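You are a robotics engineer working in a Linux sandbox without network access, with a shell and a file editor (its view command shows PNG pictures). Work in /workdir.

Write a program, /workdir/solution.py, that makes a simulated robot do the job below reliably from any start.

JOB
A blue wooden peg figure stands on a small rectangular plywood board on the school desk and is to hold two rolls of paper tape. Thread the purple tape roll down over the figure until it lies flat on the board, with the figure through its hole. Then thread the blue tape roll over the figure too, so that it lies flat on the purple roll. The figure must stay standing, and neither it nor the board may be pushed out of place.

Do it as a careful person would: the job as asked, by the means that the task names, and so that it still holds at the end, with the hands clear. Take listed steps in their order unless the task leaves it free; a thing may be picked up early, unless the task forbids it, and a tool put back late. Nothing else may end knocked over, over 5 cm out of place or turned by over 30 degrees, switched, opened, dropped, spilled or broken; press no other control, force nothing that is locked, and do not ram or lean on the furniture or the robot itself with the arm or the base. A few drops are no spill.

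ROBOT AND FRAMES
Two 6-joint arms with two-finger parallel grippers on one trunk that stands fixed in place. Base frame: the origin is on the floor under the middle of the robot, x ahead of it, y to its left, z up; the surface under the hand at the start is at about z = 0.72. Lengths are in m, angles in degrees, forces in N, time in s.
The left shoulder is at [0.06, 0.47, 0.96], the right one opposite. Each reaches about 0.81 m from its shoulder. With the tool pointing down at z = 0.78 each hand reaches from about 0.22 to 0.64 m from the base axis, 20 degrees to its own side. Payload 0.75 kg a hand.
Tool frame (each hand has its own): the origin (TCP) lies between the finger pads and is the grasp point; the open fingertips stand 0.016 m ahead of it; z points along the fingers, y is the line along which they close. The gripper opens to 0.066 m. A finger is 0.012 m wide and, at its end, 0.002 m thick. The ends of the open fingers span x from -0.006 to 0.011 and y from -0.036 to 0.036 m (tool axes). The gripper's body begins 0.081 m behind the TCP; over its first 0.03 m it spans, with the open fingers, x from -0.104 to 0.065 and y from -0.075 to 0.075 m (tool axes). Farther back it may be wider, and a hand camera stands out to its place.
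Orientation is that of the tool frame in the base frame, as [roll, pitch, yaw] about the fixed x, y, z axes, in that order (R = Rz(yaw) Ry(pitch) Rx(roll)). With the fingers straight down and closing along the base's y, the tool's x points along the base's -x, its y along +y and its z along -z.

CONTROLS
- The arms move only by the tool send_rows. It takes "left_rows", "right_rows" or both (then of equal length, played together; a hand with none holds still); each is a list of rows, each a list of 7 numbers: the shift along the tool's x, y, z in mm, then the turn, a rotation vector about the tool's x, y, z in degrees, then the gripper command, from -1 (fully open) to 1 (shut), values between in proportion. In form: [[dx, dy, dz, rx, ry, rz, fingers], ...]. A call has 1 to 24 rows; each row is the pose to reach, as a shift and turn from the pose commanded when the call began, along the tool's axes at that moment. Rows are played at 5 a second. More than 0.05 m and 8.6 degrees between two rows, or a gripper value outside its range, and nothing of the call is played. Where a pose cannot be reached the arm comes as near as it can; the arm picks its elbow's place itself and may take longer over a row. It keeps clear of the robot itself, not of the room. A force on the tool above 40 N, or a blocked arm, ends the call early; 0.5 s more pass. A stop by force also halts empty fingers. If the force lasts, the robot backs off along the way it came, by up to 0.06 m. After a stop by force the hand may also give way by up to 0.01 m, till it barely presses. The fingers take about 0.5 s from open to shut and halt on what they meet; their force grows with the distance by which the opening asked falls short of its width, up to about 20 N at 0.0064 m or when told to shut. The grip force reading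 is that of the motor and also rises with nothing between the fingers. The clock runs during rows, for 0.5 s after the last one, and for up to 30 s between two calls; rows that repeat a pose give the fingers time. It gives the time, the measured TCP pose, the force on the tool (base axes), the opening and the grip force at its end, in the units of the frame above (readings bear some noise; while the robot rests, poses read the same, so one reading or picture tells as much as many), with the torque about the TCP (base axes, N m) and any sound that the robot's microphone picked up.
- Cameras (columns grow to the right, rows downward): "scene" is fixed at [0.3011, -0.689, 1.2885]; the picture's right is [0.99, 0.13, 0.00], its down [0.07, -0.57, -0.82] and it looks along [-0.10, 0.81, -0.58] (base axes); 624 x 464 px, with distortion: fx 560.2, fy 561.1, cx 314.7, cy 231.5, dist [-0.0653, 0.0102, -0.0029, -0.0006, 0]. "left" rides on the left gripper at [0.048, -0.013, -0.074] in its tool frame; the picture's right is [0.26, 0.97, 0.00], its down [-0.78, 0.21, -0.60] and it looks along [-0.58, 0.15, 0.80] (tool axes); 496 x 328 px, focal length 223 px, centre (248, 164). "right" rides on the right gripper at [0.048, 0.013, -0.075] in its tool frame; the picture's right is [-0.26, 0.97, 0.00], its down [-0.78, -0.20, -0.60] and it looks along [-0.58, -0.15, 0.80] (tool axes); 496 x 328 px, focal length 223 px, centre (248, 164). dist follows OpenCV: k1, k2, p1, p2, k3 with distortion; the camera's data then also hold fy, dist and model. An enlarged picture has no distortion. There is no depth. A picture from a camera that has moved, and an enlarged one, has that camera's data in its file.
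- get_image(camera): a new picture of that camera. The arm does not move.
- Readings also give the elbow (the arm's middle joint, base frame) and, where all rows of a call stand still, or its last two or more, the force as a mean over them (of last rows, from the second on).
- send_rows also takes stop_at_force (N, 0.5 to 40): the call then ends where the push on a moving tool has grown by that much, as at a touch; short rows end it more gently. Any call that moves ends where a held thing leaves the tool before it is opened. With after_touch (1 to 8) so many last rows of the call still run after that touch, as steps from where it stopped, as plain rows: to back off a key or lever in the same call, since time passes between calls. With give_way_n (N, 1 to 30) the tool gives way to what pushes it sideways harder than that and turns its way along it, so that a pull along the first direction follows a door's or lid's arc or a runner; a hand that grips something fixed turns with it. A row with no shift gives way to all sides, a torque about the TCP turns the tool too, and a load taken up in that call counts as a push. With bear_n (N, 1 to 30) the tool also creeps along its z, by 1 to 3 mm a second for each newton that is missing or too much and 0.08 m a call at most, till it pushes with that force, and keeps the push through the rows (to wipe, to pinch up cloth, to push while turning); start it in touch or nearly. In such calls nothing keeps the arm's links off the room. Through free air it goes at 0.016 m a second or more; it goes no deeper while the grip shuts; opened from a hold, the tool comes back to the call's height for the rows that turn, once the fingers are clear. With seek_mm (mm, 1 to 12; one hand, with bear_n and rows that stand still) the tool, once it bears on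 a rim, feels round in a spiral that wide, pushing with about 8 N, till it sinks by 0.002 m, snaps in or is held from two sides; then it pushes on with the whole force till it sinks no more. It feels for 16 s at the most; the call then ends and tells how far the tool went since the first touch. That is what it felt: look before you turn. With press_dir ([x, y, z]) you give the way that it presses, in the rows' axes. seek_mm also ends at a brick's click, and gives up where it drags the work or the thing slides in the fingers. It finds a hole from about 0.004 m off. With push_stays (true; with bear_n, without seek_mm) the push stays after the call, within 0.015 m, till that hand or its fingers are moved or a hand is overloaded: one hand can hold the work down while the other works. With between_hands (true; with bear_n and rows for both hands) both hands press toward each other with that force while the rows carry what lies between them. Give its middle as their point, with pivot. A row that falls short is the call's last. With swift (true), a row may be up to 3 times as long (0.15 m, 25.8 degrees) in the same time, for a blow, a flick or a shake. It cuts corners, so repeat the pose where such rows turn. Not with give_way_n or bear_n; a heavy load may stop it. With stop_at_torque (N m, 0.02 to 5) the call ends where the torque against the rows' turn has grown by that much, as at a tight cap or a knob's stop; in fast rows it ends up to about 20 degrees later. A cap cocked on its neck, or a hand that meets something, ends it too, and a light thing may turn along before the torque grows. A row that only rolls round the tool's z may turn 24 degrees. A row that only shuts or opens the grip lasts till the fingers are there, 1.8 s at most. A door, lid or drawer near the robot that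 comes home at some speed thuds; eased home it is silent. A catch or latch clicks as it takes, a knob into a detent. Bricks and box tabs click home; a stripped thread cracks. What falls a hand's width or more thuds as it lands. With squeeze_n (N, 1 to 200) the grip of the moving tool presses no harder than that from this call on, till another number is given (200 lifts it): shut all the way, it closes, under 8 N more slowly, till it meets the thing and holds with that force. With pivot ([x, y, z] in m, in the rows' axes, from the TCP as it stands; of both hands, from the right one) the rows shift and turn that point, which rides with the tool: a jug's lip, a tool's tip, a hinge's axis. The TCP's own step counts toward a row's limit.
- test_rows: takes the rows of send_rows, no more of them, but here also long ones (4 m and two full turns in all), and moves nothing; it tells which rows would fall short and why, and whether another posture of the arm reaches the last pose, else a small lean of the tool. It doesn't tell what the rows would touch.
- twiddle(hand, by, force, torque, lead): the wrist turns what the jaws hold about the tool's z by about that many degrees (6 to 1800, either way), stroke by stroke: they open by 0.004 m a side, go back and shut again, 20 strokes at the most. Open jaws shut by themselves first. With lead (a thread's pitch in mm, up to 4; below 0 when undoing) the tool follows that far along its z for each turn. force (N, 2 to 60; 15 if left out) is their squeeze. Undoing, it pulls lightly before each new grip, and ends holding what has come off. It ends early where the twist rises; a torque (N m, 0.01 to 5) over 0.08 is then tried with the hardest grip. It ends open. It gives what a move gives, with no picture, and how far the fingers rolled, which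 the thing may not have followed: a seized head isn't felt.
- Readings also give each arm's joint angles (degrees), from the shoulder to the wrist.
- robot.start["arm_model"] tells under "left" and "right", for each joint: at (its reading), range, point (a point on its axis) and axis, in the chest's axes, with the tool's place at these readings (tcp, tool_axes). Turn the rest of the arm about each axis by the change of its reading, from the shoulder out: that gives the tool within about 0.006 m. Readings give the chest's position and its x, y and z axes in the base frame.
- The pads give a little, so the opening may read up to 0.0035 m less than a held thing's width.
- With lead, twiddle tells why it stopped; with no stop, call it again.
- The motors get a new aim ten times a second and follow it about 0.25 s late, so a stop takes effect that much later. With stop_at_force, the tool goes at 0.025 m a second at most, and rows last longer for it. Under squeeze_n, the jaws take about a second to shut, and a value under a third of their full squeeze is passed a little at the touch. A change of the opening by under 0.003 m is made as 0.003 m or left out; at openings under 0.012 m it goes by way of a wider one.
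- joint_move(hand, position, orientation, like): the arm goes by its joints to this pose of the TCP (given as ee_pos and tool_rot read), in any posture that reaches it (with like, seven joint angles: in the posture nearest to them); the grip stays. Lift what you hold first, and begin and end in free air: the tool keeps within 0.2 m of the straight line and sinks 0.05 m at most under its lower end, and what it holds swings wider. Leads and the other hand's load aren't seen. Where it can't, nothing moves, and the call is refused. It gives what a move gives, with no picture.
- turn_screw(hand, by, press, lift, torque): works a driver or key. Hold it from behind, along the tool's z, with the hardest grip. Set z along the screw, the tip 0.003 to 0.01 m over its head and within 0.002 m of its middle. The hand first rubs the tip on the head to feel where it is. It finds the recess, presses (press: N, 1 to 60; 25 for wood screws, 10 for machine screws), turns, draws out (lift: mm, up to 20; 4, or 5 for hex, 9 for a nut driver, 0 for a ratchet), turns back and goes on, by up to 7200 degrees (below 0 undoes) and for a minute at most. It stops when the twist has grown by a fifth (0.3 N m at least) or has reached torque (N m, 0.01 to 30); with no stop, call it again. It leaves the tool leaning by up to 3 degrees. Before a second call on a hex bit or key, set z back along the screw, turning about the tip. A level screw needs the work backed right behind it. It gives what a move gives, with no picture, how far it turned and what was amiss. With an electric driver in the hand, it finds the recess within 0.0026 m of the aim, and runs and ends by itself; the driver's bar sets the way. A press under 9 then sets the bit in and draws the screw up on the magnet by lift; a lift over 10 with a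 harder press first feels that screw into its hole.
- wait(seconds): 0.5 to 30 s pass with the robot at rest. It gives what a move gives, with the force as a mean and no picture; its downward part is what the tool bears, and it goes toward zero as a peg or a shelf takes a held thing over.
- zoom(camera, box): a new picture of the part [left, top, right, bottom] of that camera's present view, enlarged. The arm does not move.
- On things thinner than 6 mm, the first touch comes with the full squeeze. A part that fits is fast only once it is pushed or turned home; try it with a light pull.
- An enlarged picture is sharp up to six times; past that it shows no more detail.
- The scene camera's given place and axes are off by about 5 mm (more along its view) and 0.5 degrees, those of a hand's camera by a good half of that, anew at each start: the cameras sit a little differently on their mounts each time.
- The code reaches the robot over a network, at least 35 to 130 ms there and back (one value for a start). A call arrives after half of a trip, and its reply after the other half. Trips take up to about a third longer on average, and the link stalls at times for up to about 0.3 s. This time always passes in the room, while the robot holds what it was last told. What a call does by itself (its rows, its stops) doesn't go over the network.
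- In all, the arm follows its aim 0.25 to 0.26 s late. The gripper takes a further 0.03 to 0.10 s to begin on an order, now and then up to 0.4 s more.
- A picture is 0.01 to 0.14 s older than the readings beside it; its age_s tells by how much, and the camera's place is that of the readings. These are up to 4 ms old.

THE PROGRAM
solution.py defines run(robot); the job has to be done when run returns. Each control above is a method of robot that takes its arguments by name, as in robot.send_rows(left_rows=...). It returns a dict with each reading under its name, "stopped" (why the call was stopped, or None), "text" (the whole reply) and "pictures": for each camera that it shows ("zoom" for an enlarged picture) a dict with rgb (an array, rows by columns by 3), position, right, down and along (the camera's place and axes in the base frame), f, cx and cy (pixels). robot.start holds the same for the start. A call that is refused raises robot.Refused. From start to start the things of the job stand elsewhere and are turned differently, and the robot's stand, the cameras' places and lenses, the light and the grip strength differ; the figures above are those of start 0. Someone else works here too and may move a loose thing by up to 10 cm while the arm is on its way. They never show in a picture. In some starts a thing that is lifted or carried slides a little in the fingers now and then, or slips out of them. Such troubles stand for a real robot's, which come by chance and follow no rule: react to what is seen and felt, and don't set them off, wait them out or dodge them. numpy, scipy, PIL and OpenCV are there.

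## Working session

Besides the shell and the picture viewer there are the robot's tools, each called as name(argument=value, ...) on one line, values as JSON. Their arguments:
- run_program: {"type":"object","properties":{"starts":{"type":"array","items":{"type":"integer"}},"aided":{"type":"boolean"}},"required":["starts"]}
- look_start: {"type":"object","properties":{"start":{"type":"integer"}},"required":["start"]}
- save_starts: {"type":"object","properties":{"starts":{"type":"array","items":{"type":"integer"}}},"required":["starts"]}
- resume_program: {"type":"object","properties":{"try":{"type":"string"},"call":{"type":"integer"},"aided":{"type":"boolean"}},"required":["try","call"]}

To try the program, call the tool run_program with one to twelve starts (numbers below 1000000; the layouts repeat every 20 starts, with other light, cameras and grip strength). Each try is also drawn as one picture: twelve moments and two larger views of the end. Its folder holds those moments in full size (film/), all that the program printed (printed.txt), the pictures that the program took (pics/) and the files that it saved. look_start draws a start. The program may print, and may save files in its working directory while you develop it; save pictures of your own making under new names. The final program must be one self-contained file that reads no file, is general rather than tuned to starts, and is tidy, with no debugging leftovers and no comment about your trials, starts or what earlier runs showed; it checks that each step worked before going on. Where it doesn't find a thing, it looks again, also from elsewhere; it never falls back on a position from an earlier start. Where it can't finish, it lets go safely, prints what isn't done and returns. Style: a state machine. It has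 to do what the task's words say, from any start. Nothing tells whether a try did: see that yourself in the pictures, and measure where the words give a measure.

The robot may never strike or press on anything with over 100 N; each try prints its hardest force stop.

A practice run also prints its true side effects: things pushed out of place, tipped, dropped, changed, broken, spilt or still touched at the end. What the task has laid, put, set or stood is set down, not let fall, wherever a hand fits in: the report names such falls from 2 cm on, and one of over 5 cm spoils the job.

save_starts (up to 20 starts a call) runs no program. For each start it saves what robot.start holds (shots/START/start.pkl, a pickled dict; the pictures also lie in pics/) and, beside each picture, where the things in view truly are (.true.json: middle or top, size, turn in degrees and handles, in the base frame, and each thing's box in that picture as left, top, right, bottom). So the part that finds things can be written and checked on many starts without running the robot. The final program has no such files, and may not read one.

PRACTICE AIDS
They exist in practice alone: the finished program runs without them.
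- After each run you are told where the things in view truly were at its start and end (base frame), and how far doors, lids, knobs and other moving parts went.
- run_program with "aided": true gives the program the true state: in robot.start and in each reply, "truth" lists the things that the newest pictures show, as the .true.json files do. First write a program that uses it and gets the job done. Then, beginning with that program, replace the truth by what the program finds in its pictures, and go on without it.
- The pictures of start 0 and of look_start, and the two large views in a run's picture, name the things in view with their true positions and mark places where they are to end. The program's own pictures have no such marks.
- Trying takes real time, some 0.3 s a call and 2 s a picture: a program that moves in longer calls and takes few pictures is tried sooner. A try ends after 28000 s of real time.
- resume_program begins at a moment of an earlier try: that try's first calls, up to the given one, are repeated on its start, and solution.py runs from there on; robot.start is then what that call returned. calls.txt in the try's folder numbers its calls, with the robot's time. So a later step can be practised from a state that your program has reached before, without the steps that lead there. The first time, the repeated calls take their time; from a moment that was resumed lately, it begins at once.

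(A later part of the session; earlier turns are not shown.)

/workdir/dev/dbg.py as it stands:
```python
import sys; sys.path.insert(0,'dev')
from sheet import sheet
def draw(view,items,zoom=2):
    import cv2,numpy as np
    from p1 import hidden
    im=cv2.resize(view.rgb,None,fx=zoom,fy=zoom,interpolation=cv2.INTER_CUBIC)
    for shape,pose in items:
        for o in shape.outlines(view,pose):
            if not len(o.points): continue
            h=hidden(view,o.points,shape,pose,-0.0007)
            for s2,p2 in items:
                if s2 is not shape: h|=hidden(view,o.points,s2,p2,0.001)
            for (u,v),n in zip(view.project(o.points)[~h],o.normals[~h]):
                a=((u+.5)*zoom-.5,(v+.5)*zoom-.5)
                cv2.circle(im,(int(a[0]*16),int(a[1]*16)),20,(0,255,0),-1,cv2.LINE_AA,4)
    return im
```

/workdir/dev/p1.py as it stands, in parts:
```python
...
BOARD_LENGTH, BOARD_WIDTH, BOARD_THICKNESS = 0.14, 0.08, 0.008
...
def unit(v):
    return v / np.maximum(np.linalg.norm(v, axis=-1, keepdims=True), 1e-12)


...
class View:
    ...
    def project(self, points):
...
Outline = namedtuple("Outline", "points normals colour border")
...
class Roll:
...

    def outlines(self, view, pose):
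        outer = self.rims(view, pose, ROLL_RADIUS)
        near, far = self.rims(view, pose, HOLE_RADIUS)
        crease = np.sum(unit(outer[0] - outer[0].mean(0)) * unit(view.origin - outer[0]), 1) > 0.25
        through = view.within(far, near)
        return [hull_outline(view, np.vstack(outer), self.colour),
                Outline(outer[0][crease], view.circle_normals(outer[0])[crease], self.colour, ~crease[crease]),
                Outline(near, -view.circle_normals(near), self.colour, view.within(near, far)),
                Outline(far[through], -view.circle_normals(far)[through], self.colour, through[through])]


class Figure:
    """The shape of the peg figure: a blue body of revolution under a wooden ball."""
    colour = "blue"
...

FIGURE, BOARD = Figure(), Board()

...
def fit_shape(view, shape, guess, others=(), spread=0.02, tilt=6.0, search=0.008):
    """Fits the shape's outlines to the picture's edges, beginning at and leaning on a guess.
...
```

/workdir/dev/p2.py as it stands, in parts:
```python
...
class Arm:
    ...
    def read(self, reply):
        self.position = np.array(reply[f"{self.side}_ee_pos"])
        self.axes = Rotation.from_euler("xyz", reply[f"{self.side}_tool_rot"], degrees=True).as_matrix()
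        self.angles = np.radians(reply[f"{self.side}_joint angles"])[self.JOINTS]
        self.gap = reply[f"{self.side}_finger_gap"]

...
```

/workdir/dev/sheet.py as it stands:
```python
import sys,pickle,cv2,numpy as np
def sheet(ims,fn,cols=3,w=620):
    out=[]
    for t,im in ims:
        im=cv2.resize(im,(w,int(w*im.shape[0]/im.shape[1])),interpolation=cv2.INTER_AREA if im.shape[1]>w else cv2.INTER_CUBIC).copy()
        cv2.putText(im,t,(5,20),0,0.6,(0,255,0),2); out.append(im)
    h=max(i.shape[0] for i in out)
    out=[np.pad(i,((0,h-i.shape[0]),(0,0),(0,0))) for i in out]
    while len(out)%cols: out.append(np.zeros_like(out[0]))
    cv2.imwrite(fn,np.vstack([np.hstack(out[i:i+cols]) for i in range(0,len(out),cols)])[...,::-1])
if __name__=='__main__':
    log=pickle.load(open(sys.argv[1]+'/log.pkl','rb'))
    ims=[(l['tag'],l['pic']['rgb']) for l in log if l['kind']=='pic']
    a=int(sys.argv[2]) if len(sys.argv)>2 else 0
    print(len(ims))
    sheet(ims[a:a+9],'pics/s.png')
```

View /workdir/start0/pics/000_scene.png

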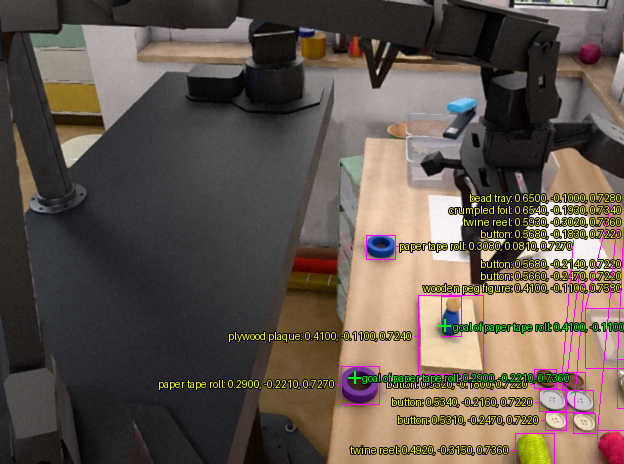

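```bash
cd /workdir && python dev/t3.py; ls runs/005_start1 runs/005_start1/pics | head -60; cat shots/0/pics/000_scene.true.json 2>/dev/null | head -c 3000; ls shots/0 shots/0/pics
```

```text
[29, 14, 2, 11, 83, 113, 114, 114, 81, 5, 4, 12]
t1 3 p h 95 up [ 0.5 -0.8] roll-board err [ 0.2 -1.9  0.2] roll-fig err [-0.0 -0.9  0.2] tilt 1.4 sup 0.95 0.95/114 0.64/67 
t1 4 p h 94 up [ 0.5 -0.8] roll-board err [ 0.7 -2.0  0.6] roll-fig err [ 0.3 -1.1  0.6] tilt 1.5 sup 0.95 0.92/115 0.66/61 
t1 5 p h 96 up [ 0.4 -0.8] roll-board err [ 0.8 -2.0  0.8] roll-fig err [ 0.5 -1.0  0.8] tilt 1.5 sup 0.94 0.95/118 0.67/64 
t1 6 p h 79 up [ 0.4 -0.8] roll-board err [ 0.4 -1.5  0.8] roll-fig err [-0.2 -0.7  0.8] tilt 1.6 sup 0.94 0.90/113 0.67/38 
t1 7 p h 68 up [ 0.3 -0.8] roll-board err [ 0.5 -2.2  0.2] roll-fig err [-0.2 -1.1  0.2] tilt 1.2 sup 0.96 0.89/117 0.91/60 
t1 8 p h 56 up [ 0.3 -0.8] roll-board err [ 0.4 -1.9  0.2] roll-fig err [-0.4 -0.5  0.2] tilt 1.4 sup 0.95 0.80/79 0.74/52 
t1 9 p h 45 up [ 0.4 -0.8] roll-board err [ 0.4 -2.2  0.1] roll-fig err [-0.4 -0.5  0.0] tilt 1.3 sup 0.94 0.77/88 0.66/61 
t1 10 p h 38 up [ 0.4 -0.7] roll-board err [ 0.5 -1.1  0.6] roll-fig err [ 0.0  0.5  0.5] tilt 1.5 sup 0.93 0.76/90 0.77/76 
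t1 11 p h 26 up [ 0.4 -0.7] roll-board err [ 0.7 -1.2  0.7] roll-fig err [ 0.4  0.6  0.5] tilt 1.3 sup 0.92 0.68/89 0.86/83 
t1 12 p h 19 up [ 0.4 -0.7] roll-board err [ 0.2 -1.5  0.1] roll-fig err [-0.1  0.4 -0.1] tilt 1.3 sup 0.93 0.63/87 0.82/86 
t1 13 p h 8 up [ 0.4 -0.8] roll-board err [ 0.5 -1.7 -0.0] roll-fig err [ 0.1  0.2 -0.1] tilt 1.0 sup 0.89 0.60/90 0.70/72 
[32, 16, 18, 4, 57, 55, 55, 54, 40, 56, 28, 11]
t1 19 b h 85 up [ 1.3  0.8] roll-board err [-0.2 -1.0  1.8] roll-fig err [-0.5 -0.7  1.7] tilt 9.3 sup 0.92 1.00/55 0.70/43 [ 0.4 -1.3  8.9]
t1 20 b h 95 up [ 1.3  0.8] roll-board err [-0.4 -0.5  1.5] roll-fig err [-0.5 -0.1  1.4] tilt 9.3 sup 0.90 1.00/38 0.72/39 [ 1.7 -0.2  7.5]
t1 21 b h 92 up [ 1.3  0.8] roll-board err [-0.8 -0.9  2.1] roll-fig err [-1.0 -0.6  2.1] tilt 9.3 sup 0.94 1.00/42 0.81/52 [ 1.4 -1.0  7.7]
t1 22 b h 79 up [ 1.3  0.8] roll-board err [-0.8 -1.2  1.9] roll-fig err [-1.0 -1.0  1.8] tilt 9.6 sup 0.91 1.00/52 0.69/41 [ 0.8 -1.2  8.5]
t1 23 b h 68 up [ 1.3  0.8] roll-board err [-0.6 -0.8  1.0] roll-fig err [ 0.6 -0.5  1.0] tilt 9.4 sup 0.92 1.00/60 0.71/24 [ 0.3 -1.4  8.9]
t1 24 b h 56 up [ 1.2  0.7] roll-board err [-0.7 -0.5  1.8] roll-fig err [ 1.4  0.4  1.8] tilt 9.5 sup 0.91 1.00/33 0.50/14 [ 0.3 -0.3  7.5]
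t1 25 b h 44 up [ 1.2  0.7] roll-board err [-0.6 -0.4  1.6] roll-fig err [ 1.6  0.4  1.6] tilt 12.8 sup 0.90 1.00/45 0.34/17 [ 0.1 -1.4  8.6]
t1 26 b h 36 up [ 1.2  0.7] roll-board err [-1.0 -0.4  1.5] roll-fig err [-1.4 -0.1  1.3] tilt 13.1 sup 0.89 1.00/50 0.43/38 [ 1.0 -1.1  8.5]
t1 27 b h 27 up [ 1.2  0.6] roll-board err [-1.0 -0.3  1.3] roll-fig err [-1.3  0.1  1.1] tilt 13.0 sup 0.90 0.91/48 0.53/52 [ 3.1 -0.8  8.4]
t1 28 b h 26 up [ 1.1  0.6] roll-board err [-1.0 -0.1  0.8] roll-fig err [-2.2 -1.3  0.7] tilt 8.4 sup 0.89 0.87/48 0.47/46 [ 1.4 -0.8  8.0]
[18, 15, 8, 11, 26, 72, 99, 97, 13, 10, 6, 17]
t4 5 p h 96 up [ 2.4  1.9] roll-board err [ 0.4 -2.3  0.2] roll-fig err [ 0.1 -1.3  0.2] tilt 0.9 sup 0.88 1.00/98 0.62/61 
t4 6 p h 96 up [ 2.5  1.8] roll-board err [ 1.2 -2.0 -0.4] roll-fig err [ 0.9 -1.0 -0.4] tilt 0.8 sup 0.85 1.00/101 0.51/50 
t4 7 p h 95 up [ 2.5  1.9] roll-board err [ 0.2 -2.3 -0.1] roll-fig err [ 0.0 -1.4 -0.1] tilt 0.8 sup 0.85 1.00/99 0.59/55 
t4 8 p h 77 up [ 2.4  1.9] roll-board err [ 0.5 -2.0 -0.2] roll-fig err [ 0.1 -1.3 -0.2] tilt 1.3 sup 0.86 0.94/107 0.65/37 
t4 9 p h 67 up [ 2.4  1.8] roll-board err [ 0.3 -1.9  0.3] roll-fig err [-0.2 -1.1  0.3] tilt 1.3 sup 0.84 0.92/103 0.60/38 
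t4 10 p h 56 up [ 2.4  1.8] roll-board err [ 0.8 -2.1  0.4] roll-fig err [ 0.2 -1.0  0.3] tilt 1.5 sup 0.81 0.82/65 0.49/33 
t4 11 p h 46 up [ 2.4  1.8] roll-board err [ 0.6 -1.8 -0.2] roll-fig err [-0.5  0.1 -0.3] tilt 1.8 sup 0.84 0.76/68 0.70/55 
t4 12 p h 29 up [ 2.3  1.8] roll-board err [ 0.4 -1.2  0.2] roll-fig err [-0.0  0.6  0.1] tilt 2.7 sup 0.82 0.78/83 0.84/78 
t4 13 p h 26 up [ 2.2  1.7] roll-board err [ 0.7 -2.0  0.3] roll-fig err [ 0.2 -0.2  0.1] tilt 2.8 sup 0.85 0.73/81 0.79/76 
t4 14 p h 19 up [ 2.2  1.6] roll-board err [ 0.4 -1.3 -0.1] roll-fig err [-0.1  0.2 -0.3] tilt 3.0 sup 0.90 0.71/83 0.72/76 
t4 15 p h 9 up [ 2.4  1.6] roll-board err [ 1.1 -0.7 -0.9] roll-fig err [ 0.6  0.2 -1.0] tilt 2.8 sup 0.87 0.65/70 0.75/89 
[35, 10, 14, 6, 54, 74, 86, 85, 27, 8, 11, 30]
t4 20 b h 98 up [ 2.2  2.2] roll-board err [ 0.7 -4.0  0.5] roll-fig err [ 0.6 -2.1  0.5] tilt 2.0 sup 0.85 0.99/86 0.65/68 [ 0.3 -1.4  6.8]
t4 21 b h 96 up [ 2.2  2.2] roll-board err [ 0.6 -3.2 -0.4] roll-fig err [ 0.6 -1.3 -0.4] tilt 1.2 sup 0.86 1.00/100 0.62/55 [ 0.4 -1.3  6.7]
t4 22 b h 95 up [ 2.2  2.2] roll-board err [ 1.1 -4.0  0.1] roll-fig err [ 1.1 -2.1  0.1] tilt 1.2 sup 0.88 1.00/101 0.62/54 [ 0.4 -1.3  6.6]
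t4 23 b h 80 up [ 2.3  2.2] roll-board err [ 1.0 -3.0 -0.1] roll-fig err [ 1.0 -1.5 -0.2] tilt 1.2 sup 0.87 0.96/98 0.69/41 [ 0.5 -1.4  6.8]
t4 24 b h 69 up [ 2.4  2.1] roll-board err [ 0.4 -3.2 -0.2] roll-fig err [ 1.2 -1.8 -0.2] tilt 1.3 sup 0.90 0.92/98 0.89/31 [ 0.5 -1.4  6.9]
t4 25 b h 55 up [ 2.3  2.1] roll-board err [ 0.6 -3.0  0.1] roll-fig err [ 1.8 -1.6  0.1] tilt 0.9 sup 0.83 0.84/67 0.54/25 [ 0.6 -1.6  6.9]
t4 26 b h 46 up [ 2.4  2.0] roll-board err [ 0.3 -2.5  0.3] roll-fig err [-0.2 -1.8  0.3] tilt 0.8 sup 0.86 0.80/68 0.37/19 [ 0.6 -1.6  6.9]
t4 27 b h 37 up [ 2.4  2.0] roll-board err [ 0.0 -2.1 -0.3] roll-fig err [-0.3  0.1 -0.4] tilt 0.6 sup 0.84 0.73/72 0.89/74 [ 0.7 -1.6  6.9]
t4 28 b h 26 up [ 2.5  1.8] roll-board err [ 1.4 -1.9 -0.3] roll-fig err [ 0.9 -0.4 -0.2] tilt 0.9 sup 0.90 0.70/67 0.81/78 [ 1.2 -1.2  7.1]
t4 29 b h 24 up [ 2.6  1.8] roll-board err [ 1.2 -1.1 -0.7] roll-fig err [ 0.4  0.3 -0.5] tilt 0.4 sup 0.93 0.69/66 0.82/80 [ 1.3 -1.0  7.0]
runs/005_start1:
calls.txt
film
film.png
log.pkl
pics
printed.txt
solution.py

runs/005_start1/pics:
000_left.json
000_left.png
000_right.json
000_right.png
000_scene.json
000_scene.png
009_right.json
009_right.png
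014_right.json
014_right.png
018_right.json
018_right.png
031_zoom.json
031_zoom.png
037_zoom.json
037_zoom.png
043_zoom.json
043_zoom.png
049_zoom.json
049_zoom.png
051_zoom.json
051_zoom.png
055_zoom.json
055_zoom.png
061_zoom.json
061_zoom.png
067_zoom.json
067_zoom.png
073_zoom.json
073_zoom.png
079_zoom.json
079_zoom.png
081_zoom.json
081_zoom.png
085_right.json
085_right.png
095_left.json
095_left.png
101_left.json
101_left.png
107_left.json
107_left.png
108_zoom.json
108_zoom.png
118_zoom.json
118_zoom.png
120_zoom.json
120_zoom.png
123_zoom.json
123_zoom.png
{"time_s": 0.0, "things": [{"name": "paper tape roll", "centre": [0.29, -0.221, 0.727], "size": [0.048, 0.048, 0.015], "yaw": -46.0, "tilt": 0, "foot_top_z": [0.72, 0.735], "box": [341, 366, 379, 404]}, {"name": "plywood plaque", "centre": [0.41, -0.11, 0.724], "size": [0.14, 0.08, 0.008], "yaw": -90.0, "tilt": 0, "foot_top_z": [0.72, 0.728], "box": [418, 295, 483, 374]}, {"name": "paper tape roll", "centre": [0.308, 0.081, 0.727], "size": [0.048, 0.048, 0.015], "yaw": -22.0, "tilt": 0, "foot_top_z": [0.72, 0.735], "box": [366, 235, 395, 259]}, {"name": "wooden peg figure", "centre": [0.41, -0.11, 0.758], "size": [0.026, 0.026, 0.061], "yaw": -90.0, "tilt": 0, "foot_top_z": [0.728, 0.788], "box": [441, 296, 461, 336]}, {"name": "twine reel", "centre": [0.492, -0.315, 0.736], "size": [0.06, 0.034, 0.032], "yaw": -86.0, "tilt": 0, "foot_top_z": [0.72, 0.752], "box": [515, 433, 554, 469]}, {"name": "button", "centre": [0.531, -0.247, 0.722], "size": [0.024, 0.023, 0.004], "yaw": -72.0, "tilt": 0, "foot_top_z": [0.72, 0.724], "box": [545, 412, 566, 430]}, {"name": "button", "centre": [0.534, -0.216, 0.722], "size": [0.032, 0.03, 0.004], "yaw": -99.0, "tilt": 0, "foot_top_z": [0.72, 0.724], "box": [539, 389, 566,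 411]}, {"name": "button", "centre": [0.532, -0.18, 0.722], "size": [0.028, 0.027, 0.004], "yaw": -96.0, "tilt": 0, "foot_top_z": [0.72, 0.724], "box": [534, 369, 556, 388]}, {"name": "button", "centre": [0.566, -0.247, 0.722], "size": [0.024, 0.023, 0.004], "yaw": -90.0, "tilt": 0, "foot_top_z": [0.72, 0.724], "box": [573, 413, 595, 433]}, {"name": "button", "centre": [0.568, -0.214, 0.722], "size": [0.032, 0.03, 0.004], "yaw": -93.0, "tilt": 0, "foot_top_z": [0.72, 0.724], "box": [565, 390, 593, 412]}, {"name": "button", "centre": [0.568, -0.183, 0.722], "size": [0.028, 0.027, 0.004], "yaw": -76.0, "tilt": 0, "foot_top_z": [0.72, 0.724], "box": [562, 372, 585, 390]}, {"name": "twine reel", "centre": [0.593, -0.302, 0.736], "size": [0.06, 0.034, 0.032], "yaw": -65.0, "tilt": 0, "foot_top_z": [0.72, 0.752], "box": [597, 430, 636, 467]}, {"name": "pink paper", "centre": [0.43, -0.48, 0.732], "corners": [[0.572, -0.578, 0.732], [0.568, -0.378, 0.732], [0.288, -0.382, 0.732], [0.292, -0.582, 0.732]], "top_z": 0.733, "own_corners": [[0.288, -0.382, 0.732], [0.292, -0.582, 0.732], [0.572, -0.578, 0.732], [0.568, -0.378, 0.732]], "lies_open": 1.0}, {"name": "pink folder", "centre": [0.425, -0.48, 0.726], "size": [0.235, 0.31, 0.012], "yaw": -88.0, "tilt": 0, "foot_top_z": [0.72, 0.732]}, {"name": "crumpled foil", "centre": [0.654, -0.193, 0.734], "size": [0.085, 0.07, 0.04], "yaw": -87.0, "tilt": 21, "foot_top_z": [0.698, 0.77], "box": [617, 359, 637, 408]}, {"name": "bead tray", "centre": [0.65, -0.1, 0.728], "size": [0.1, 0.07, 0.016], "yaw": -90.0, "tilt": 0, "foot_top_z": [0.72, 0.736], "box": [585, 308, 638, 368]}]}shots/0:
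pics
start.pkl

shots/0/pics:
000_left.json
000_left.png
000_left.true.json
000_right.json
000_right.png
000_right.true.json
000_scene.json
000_scene.png
000_scene.true.json
```

View /workdir/pics/s.png

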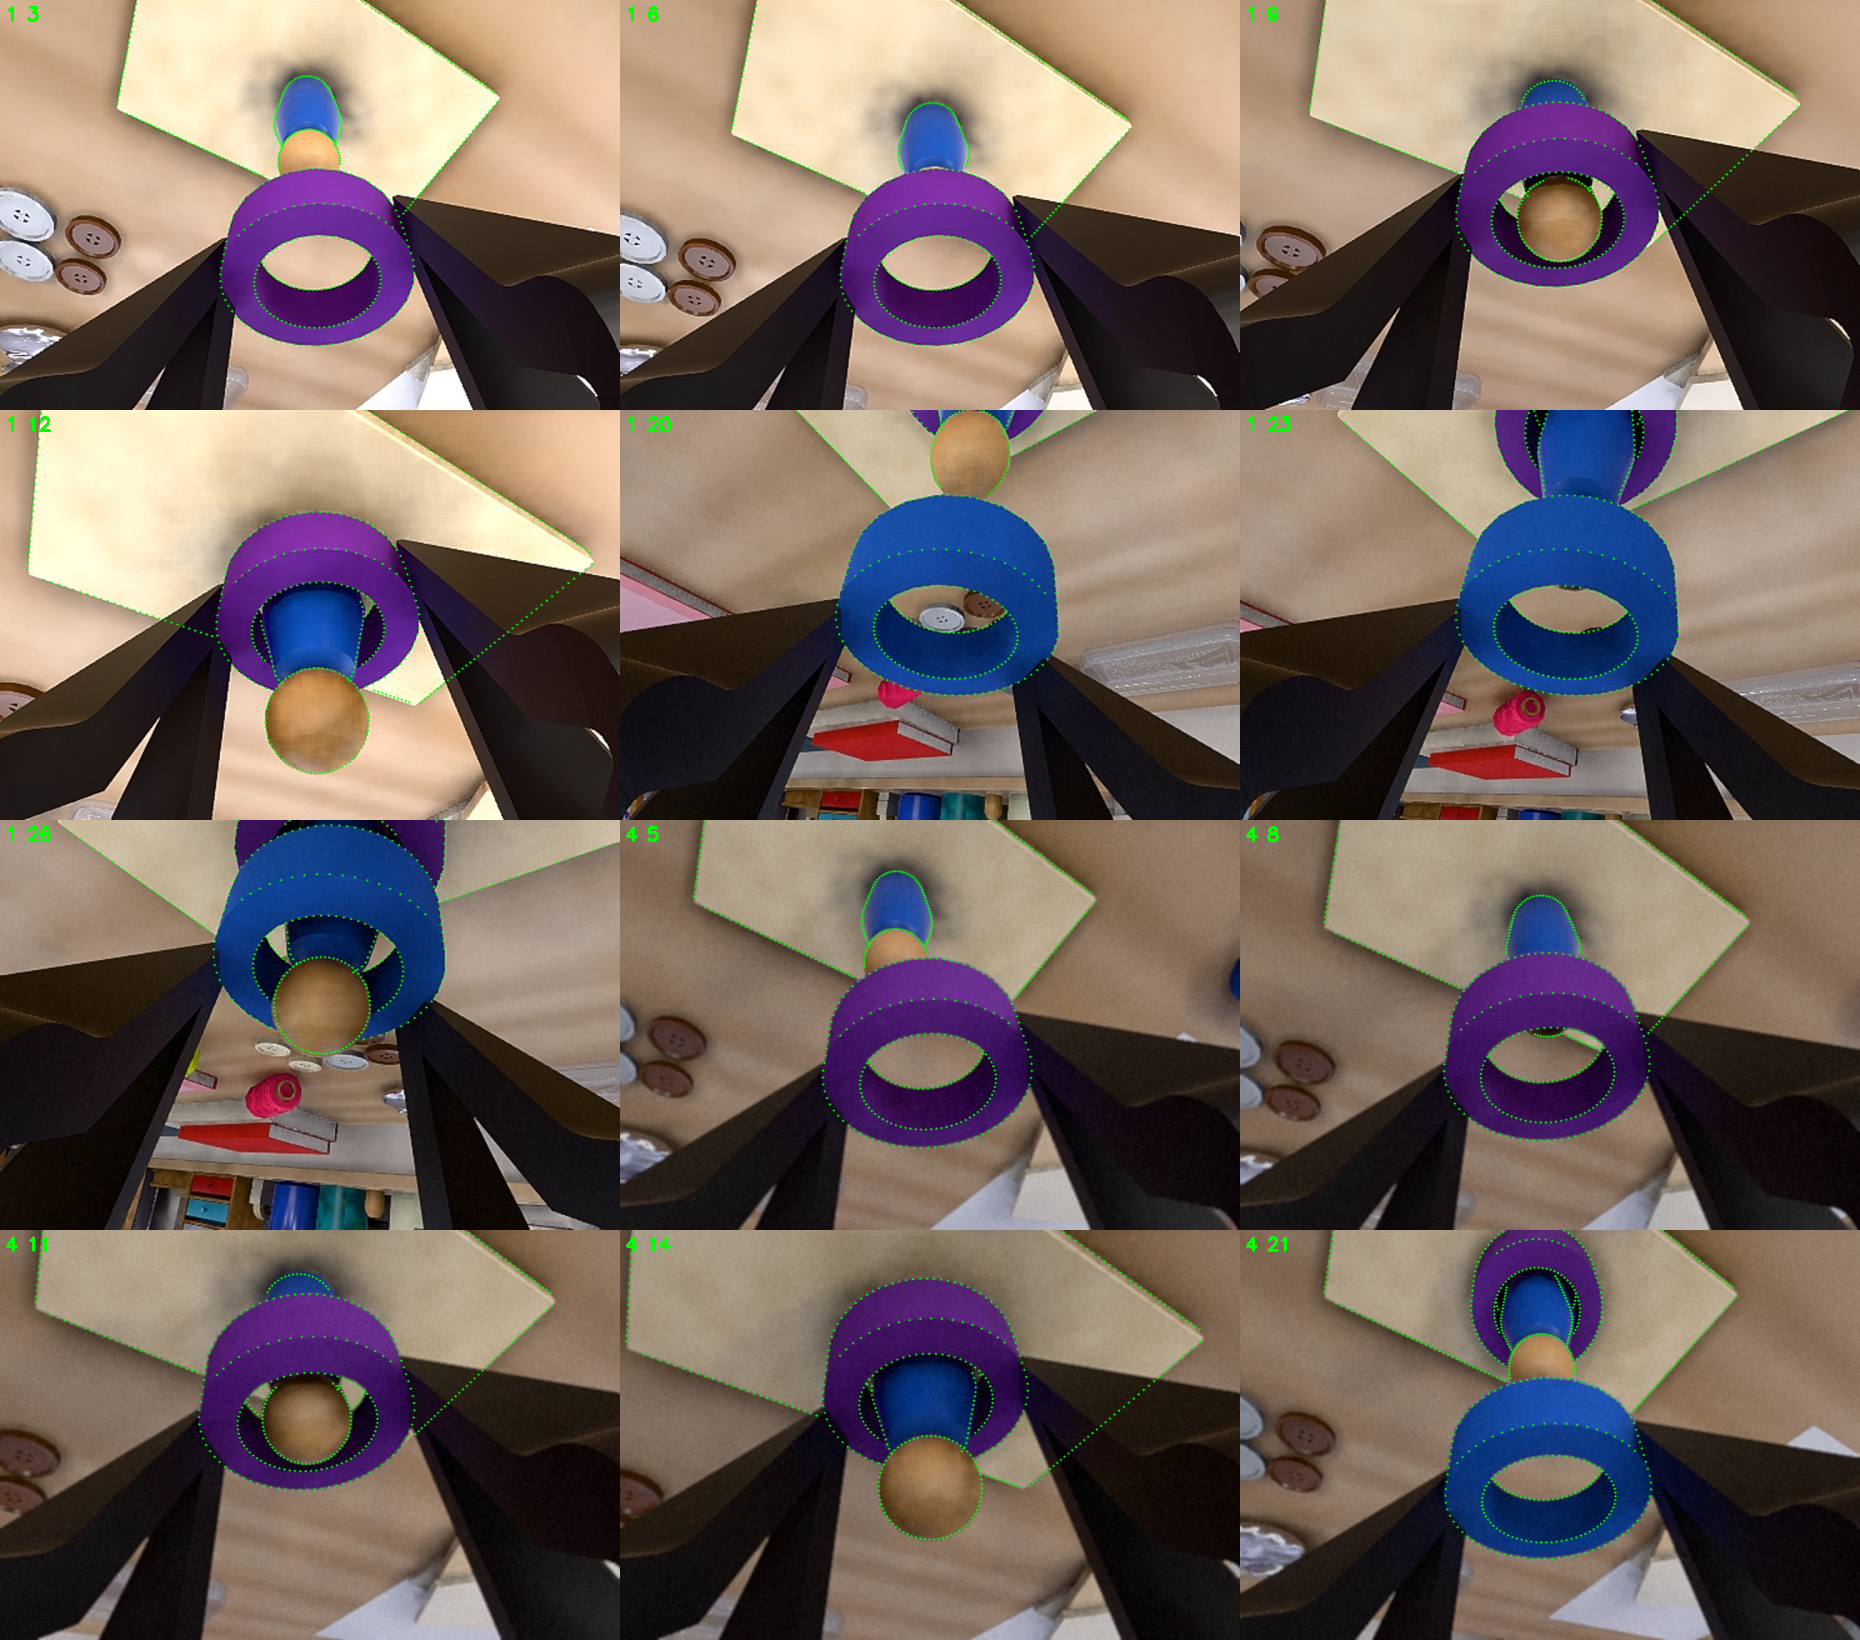

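```bash
cd /workdir && python - <<'E'
s=open('dev/p1.py').read()
old=s[s.index("    def outlines(self, view, pose):\n        corners, outlines"):s.index("FIGURE, BOARD =")]
new='''    def outlines(self, view, pose):
        corners, outlines = self.corners(pose), []
        for start, end in zip(corners, np.roll(corners, -1, 0)):
            count = int(np.linalg.norm(end - start) / 0.002)
            points = start + np.linspace(0.03, 0.97, count)[:, None] * (end - start)
            if np.cross(end - start, pose.axis) @ (view.origin - start) > 0:  # this side shows, down to the desk
                points = points - BOARD_THICKNESS * pose.axis
            normals = unit(np.gradient(view.project(points), axis=0))[:, ::-1] * (-1, 1)
            outlines.append(Outline(points, normals, self.colour, np.ones(count, bool)))
        return outlines


'''
open('dev/p1.py','w').write(s.replace(old,new))
E
python dev/t3.py
```

```text
[28, 14, 2, 10, 87, 113, 113, 113, 77, 6, 5, 12]
t1 3 p h 95 up [ 1.2 -1.6] roll-board err [-0.1  0.5  0.7] roll-fig err [-0.2  0.2  0.7] tilt 2.0 sup 0.95 0.96/112 0.70/73 
t1 4 p h 94 up [ 1.2 -1.6] roll-board err [ 0.1  0.5  1.2] roll-fig err [-0.0  0.2  1.3] tilt 2.3 sup 0.95 0.92/115 0.65/60 
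t1 5 p h 96 up [ 1.2 -1.6] roll-board err [ 0.4  0.7  1.4] roll-fig err [ 0.3  0.4  1.4] tilt 1.9 sup 0.94 0.94/118 0.67/64 
t1 6 p h 79 up [ 1.1 -1.5] roll-board err [-0.2  0.9  1.4] roll-fig err [-0.5  0.7  1.4] tilt 2.1 sup 0.94 0.90/111 0.66/37 
t1 7 p h 68 up [ 1.2 -1.5] roll-board err [-0.4  0.1  0.9] roll-fig err [-0.8 -0.1  0.8] tilt 1.9 sup 0.96 0.89/116 0.89/59 
t1 8 p h 56 up [ 1.2 -1.4] roll-board err [-0.4  0.2  0.9] roll-fig err [-0.9  0.0  0.8] tilt 2.1 sup 0.95 0.79/77 0.91/63 
t1 9 p h 45 up [ 1.1 -1.5] roll-board err [-0.3 -0.2  0.8] roll-fig err [-0.8 -0.4  0.5] tilt 2.0 sup 0.94 0.78/87 0.69/68 
t1 10 p h 38 up [ 1.1 -1.5] roll-board err [-0.1  0.7  1.2] roll-fig err [-0.4  0.6  1.1] tilt 2.0 sup 0.93 0.77/88 0.64/63 
t1 11 p h 26 up [ 1.0 -1.5] roll-board err [-0.0  0.6  1.2] roll-fig err [-0.2  0.4  1.0] tilt 1.8 sup 0.92 0.73/92 0.80/79 
t1 12 p h 19 up [ 1.1 -1.4] roll-board err [-0.6  0.4  0.7] roll-fig err [-0.7  0.1  0.4] tilt 1.7 sup 0.93 0.72/98 0.72/76 
t1 13 p h 8 up [ 1.1 -1.4] roll-board err [-0.5  0.1  0.5] roll-fig err [-0.3 -0.4  0.2] tilt 1.6 sup 0.88 0.70/103 0.73/77 
[31, 17, 14, 4, 54, 55, 55, 55, 55, 56, 34, 10]
t1 19 b h 85 up [-0.5 -1.5] roll-board err [-1.5  5.8  0.9] roll-fig err [-0.5  2.0  0.9] tilt 9.8 sup 0.92 1.00/55 0.37/22 [-0.8  1.3  8.7]
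t1 20 b h 95 up [-0.5 -1.6] roll-board err [-1.8  6.4  0.7] roll-fig err [-0.5  2.2  0.7] tilt 10.0 sup 0.90 1.00/40 0.87/45 [ 0.4  3.9  7.5]
t1 21 b h 92 up [-0.6 -1.6] roll-board err [-2.2  5.9  1.3] roll-fig err [-0.9  1.7  1.3] tilt 10.1 sup 0.94 1.00/42 0.81/52 [ 0.3  1.2  7.8]
t1 22 b h 79 up [-0.6 -1.6] roll-board err [-2.0  5.1  1.1] roll-fig err [-0.8  0.7  1.1] tilt 10.3 sup 0.91 1.00/52 0.69/41 [-0.2  1.4  8.3]
t1 23 b h 68 up [-0.5 -1.5] roll-board err [-1.6  5.0  0.2] roll-fig err [ 0.0  1.9  0.1] tilt 9.9 sup 0.92 1.00/61 0.91/29 [-0.6  1.6  8.3]
t1 24 b h 56 up [-0.5 -1.5] roll-board err [-1.7  4.9  1.0] roll-fig err [-0.0  1.6  1.0] tilt 10.1 sup 0.91 1.00/34 0.31/9 [-0.2  3.2  7.5]
t1 25 b h 44 up [-0.5 -1.4] roll-board err [-1.3  4.6  0.8] roll-fig err [ 1.1  0.7  0.8] tilt 13.3 sup 0.89 1.00/46 0.31/17 [-0.8  2.0  8.1]
t1 26 b h 36 up [-0.4 -1.3] roll-board err [-1.7  4.3  0.7] roll-fig err [-0.1 -0.3  0.4] tilt 13.6 sup 0.89 1.00/49 0.60/53 [ 0.3  2.5  7.7]
t1 27 b h 27 up [-0.3 -1.3] roll-board err [-1.8  4.0  0.6] roll-fig err [-0.1 -0.6  0.5] tilt 13.5 sup 0.91 0.92/45 0.65/64 [ 2.5  2.7  7.0]
t1 28 b h 26 up [-0.3 -1.3] roll-board err [-1.9  4.1  0.1] roll-fig err [-0.3 -1.2 -0.1] tilt 9.1 sup 0.89 0.90/44 0.70/69 [ 1.2  2.7  8.2]
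[13, 12, 8, 11, 25, 97, 96, 97, 49, 12, 13, 14]
t4 5 p h 96 up [ 3.3  1.1] roll-board err [-0.3  0.5  0.4] roll-fig err [-0.2  0.2  0.5] tilt 1.6 sup 0.88 1.00/96 0.67/67 
t4 6 p h 96 up [ 3.3  1.1] roll-board err [ 0.6  0.6  0.1] roll-fig err [ 0.5  0.3  0.1] tilt 1.9 sup 0.85 1.00/97 0.64/61 
t4 7 p h 95 up [ 3.3  1.1] roll-board err [-0.3  0.3  0.4] roll-fig err [-0.3  0.1  0.4] tilt 1.8 sup 0.85 1.00/99 0.70/67 
t4 8 p h 77 up [ 3.3  1.2] roll-board err [-0.2  0.4  0.4] roll-fig err [-0.5 -0.0  0.4] tilt 1.7 sup 0.86 0.95/107 0.69/38 
t4 9 p h 67 up [ 3.3  1.2] roll-board err [-0.5  0.3  0.8] roll-fig err [-0.8  0.0  0.8] tilt 1.7 sup 0.84 0.93/101 0.58/38 
t4 10 p h 56 up [ 3.3  1.2] roll-board err [ 0.1 -0.0  0.9] roll-fig err [-0.3 -0.3  0.8] tilt 1.9 sup 0.82 0.83/63 0.69/47 
t4 11 p h 46 up [ 3.3  1.2] roll-board err [-0.1  0.1  0.2] roll-fig err [-0.5  0.1  0.0] tilt 1.9 sup 0.84 0.78/66 0.71/58 
t4 12 p h 29 up [ 3.2  1.2] roll-board err [-0.3  0.4  0.6] roll-fig err [-0.2  0.4  0.5] tilt 2.7 sup 0.82 0.78/82 0.74/69 
t4 13 p h 26 up [ 3.2  1.3] roll-board err [-0.1 -0.4  0.7] roll-fig err [-0.0 -0.6  0.5] tilt 2.7 sup 0.85 0.79/87 0.74/71 
t4 14 p h 19 up [ 3.2  1.2] roll-board err [-0.4  0.2  0.3] roll-fig err [-0.3 -0.2  0.1] tilt 2.8 sup 0.90 0.77/87 0.72/76 
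t4 15 p h 9 up [ 3.2  1.2] roll-board err [-0.3  0.2 -0.2] roll-fig err [ 0.2 -0.2 -0.6] tilt 2.7 sup 0.87 0.66/71 0.76/90 
[35, 10, 14, 6, 45, 84, 86, 84, 35, 9, 13, 30]
t4 20 b h 98 up [ 2.9  1.5] roll-board err [ 0.1 -1.4  0.8] roll-fig err [ 0.4 -1.0  0.8] tilt 1.3 sup 0.85 1.00/85 0.74/78 [-0.2 -0.4  7.3]
t4 21 b h 96 up [ 2.9  1.5] roll-board err [ 0.0 -0.8  0.2] roll-fig err [ 0.4 -0.3  0.1] tilt 0.9 sup 0.86 1.00/98 0.72/64 [-0.0 -0.4  7.2]
t4 22 b h 95 up [ 2.9  1.5] roll-board err [ 0.5 -1.4  0.7] roll-fig err [ 0.9 -1.0  0.6] tilt 0.7 sup 0.88 1.00/99 0.71/61 [-0.1 -0.4  7.2]
t4 23 b h 80 up [ 2.9  1.4] roll-board err [ 0.4 -0.7  0.5] roll-fig err [ 0.7 -0.4  0.4] tilt 0.7 sup 0.87 0.97/97 0.65/39 [-0.1 -0.3  7.3]
t4 24 b h 69 up [ 3.0  1.3] roll-board err [-0.2 -1.0  0.5] roll-fig err [ 1.1 -0.9  0.4] tilt 0.7 sup 0.90 0.93/95 0.87/26 [-0.1 -0.2  7.5]
t4 25 b h 55 up [ 3.0  1.4] roll-board err [-0.0 -0.9  0.7] roll-fig err [ 1.5 -0.8  0.7] tilt 0.0 sup 0.83 0.84/67 0.46/21 [-0.1 -0.2  7.5]
t4 26 b h 46 up [ 3.0  1.4] roll-board err [-0.4 -0.5  0.9] roll-fig err [-1.5 -0.0  0.8] tilt 0.2 sup 0.85 0.80/66 0.68/38 [-0.1 -0.2  7.4]
t4 27 b h 37 up [ 3.1  1.3] roll-board err [-0.9 -0.1  0.3] roll-fig err [-0.8  0.1  0.1] tilt 0.4 sup 0.85 0.76/71 0.76/63 [-0.1 -0.1  7.4]
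t4 28 b h 26 up [ 3.1  1.2] roll-board err [-0.2 -0.4  0.7] roll-fig err [ 0.1 -0.6  0.4] tilt 0.5 sup 0.90 0.71/67 0.78/76 [-0.3 -0.0  7.9]
t4 29 b h 24 up [ 3.1  1.2] roll-board err [-0.7 -0.0  0.5] roll-fig err [-0.7  0.1  0.2] tilt 0.8 sup 0.92 0.71/67 0.74/73 [-0.5 -0.1  7.9]
```

```bash
cd /workdir && cat > dev/t4.py <<'E'
import sys,pickle; sys.path.insert(0,'dev')
import p1
from p1 import *
from dbg import *
D=pickle.load(open('dev/data.pkl','rb'))
ims=[]
for k in (0,3,8,10,21,29,31,32):
    v,pose,oth=D[k]
    f=fit_shape(v,FIGURE,pose,oth,spread=(.002,.002,.0002),tilt=.2,search=.003)
    im=draw(v,[(FIGURE,f.pose)],zoom=5)
    c=(v.project(f.pose.point+f.pose.axis*0.028)*5).astype(int)
    im=np.pad(im,((400,400),(400,400),(0,0)))[c[1]:c[1]+800,c[0]+150:c[0]+650]
    ims.append((str(k),im))
sheet(ims,'pics/s.png',cols=4,w=480)
E
python dev/t4.py
```

```text
(no output)
```

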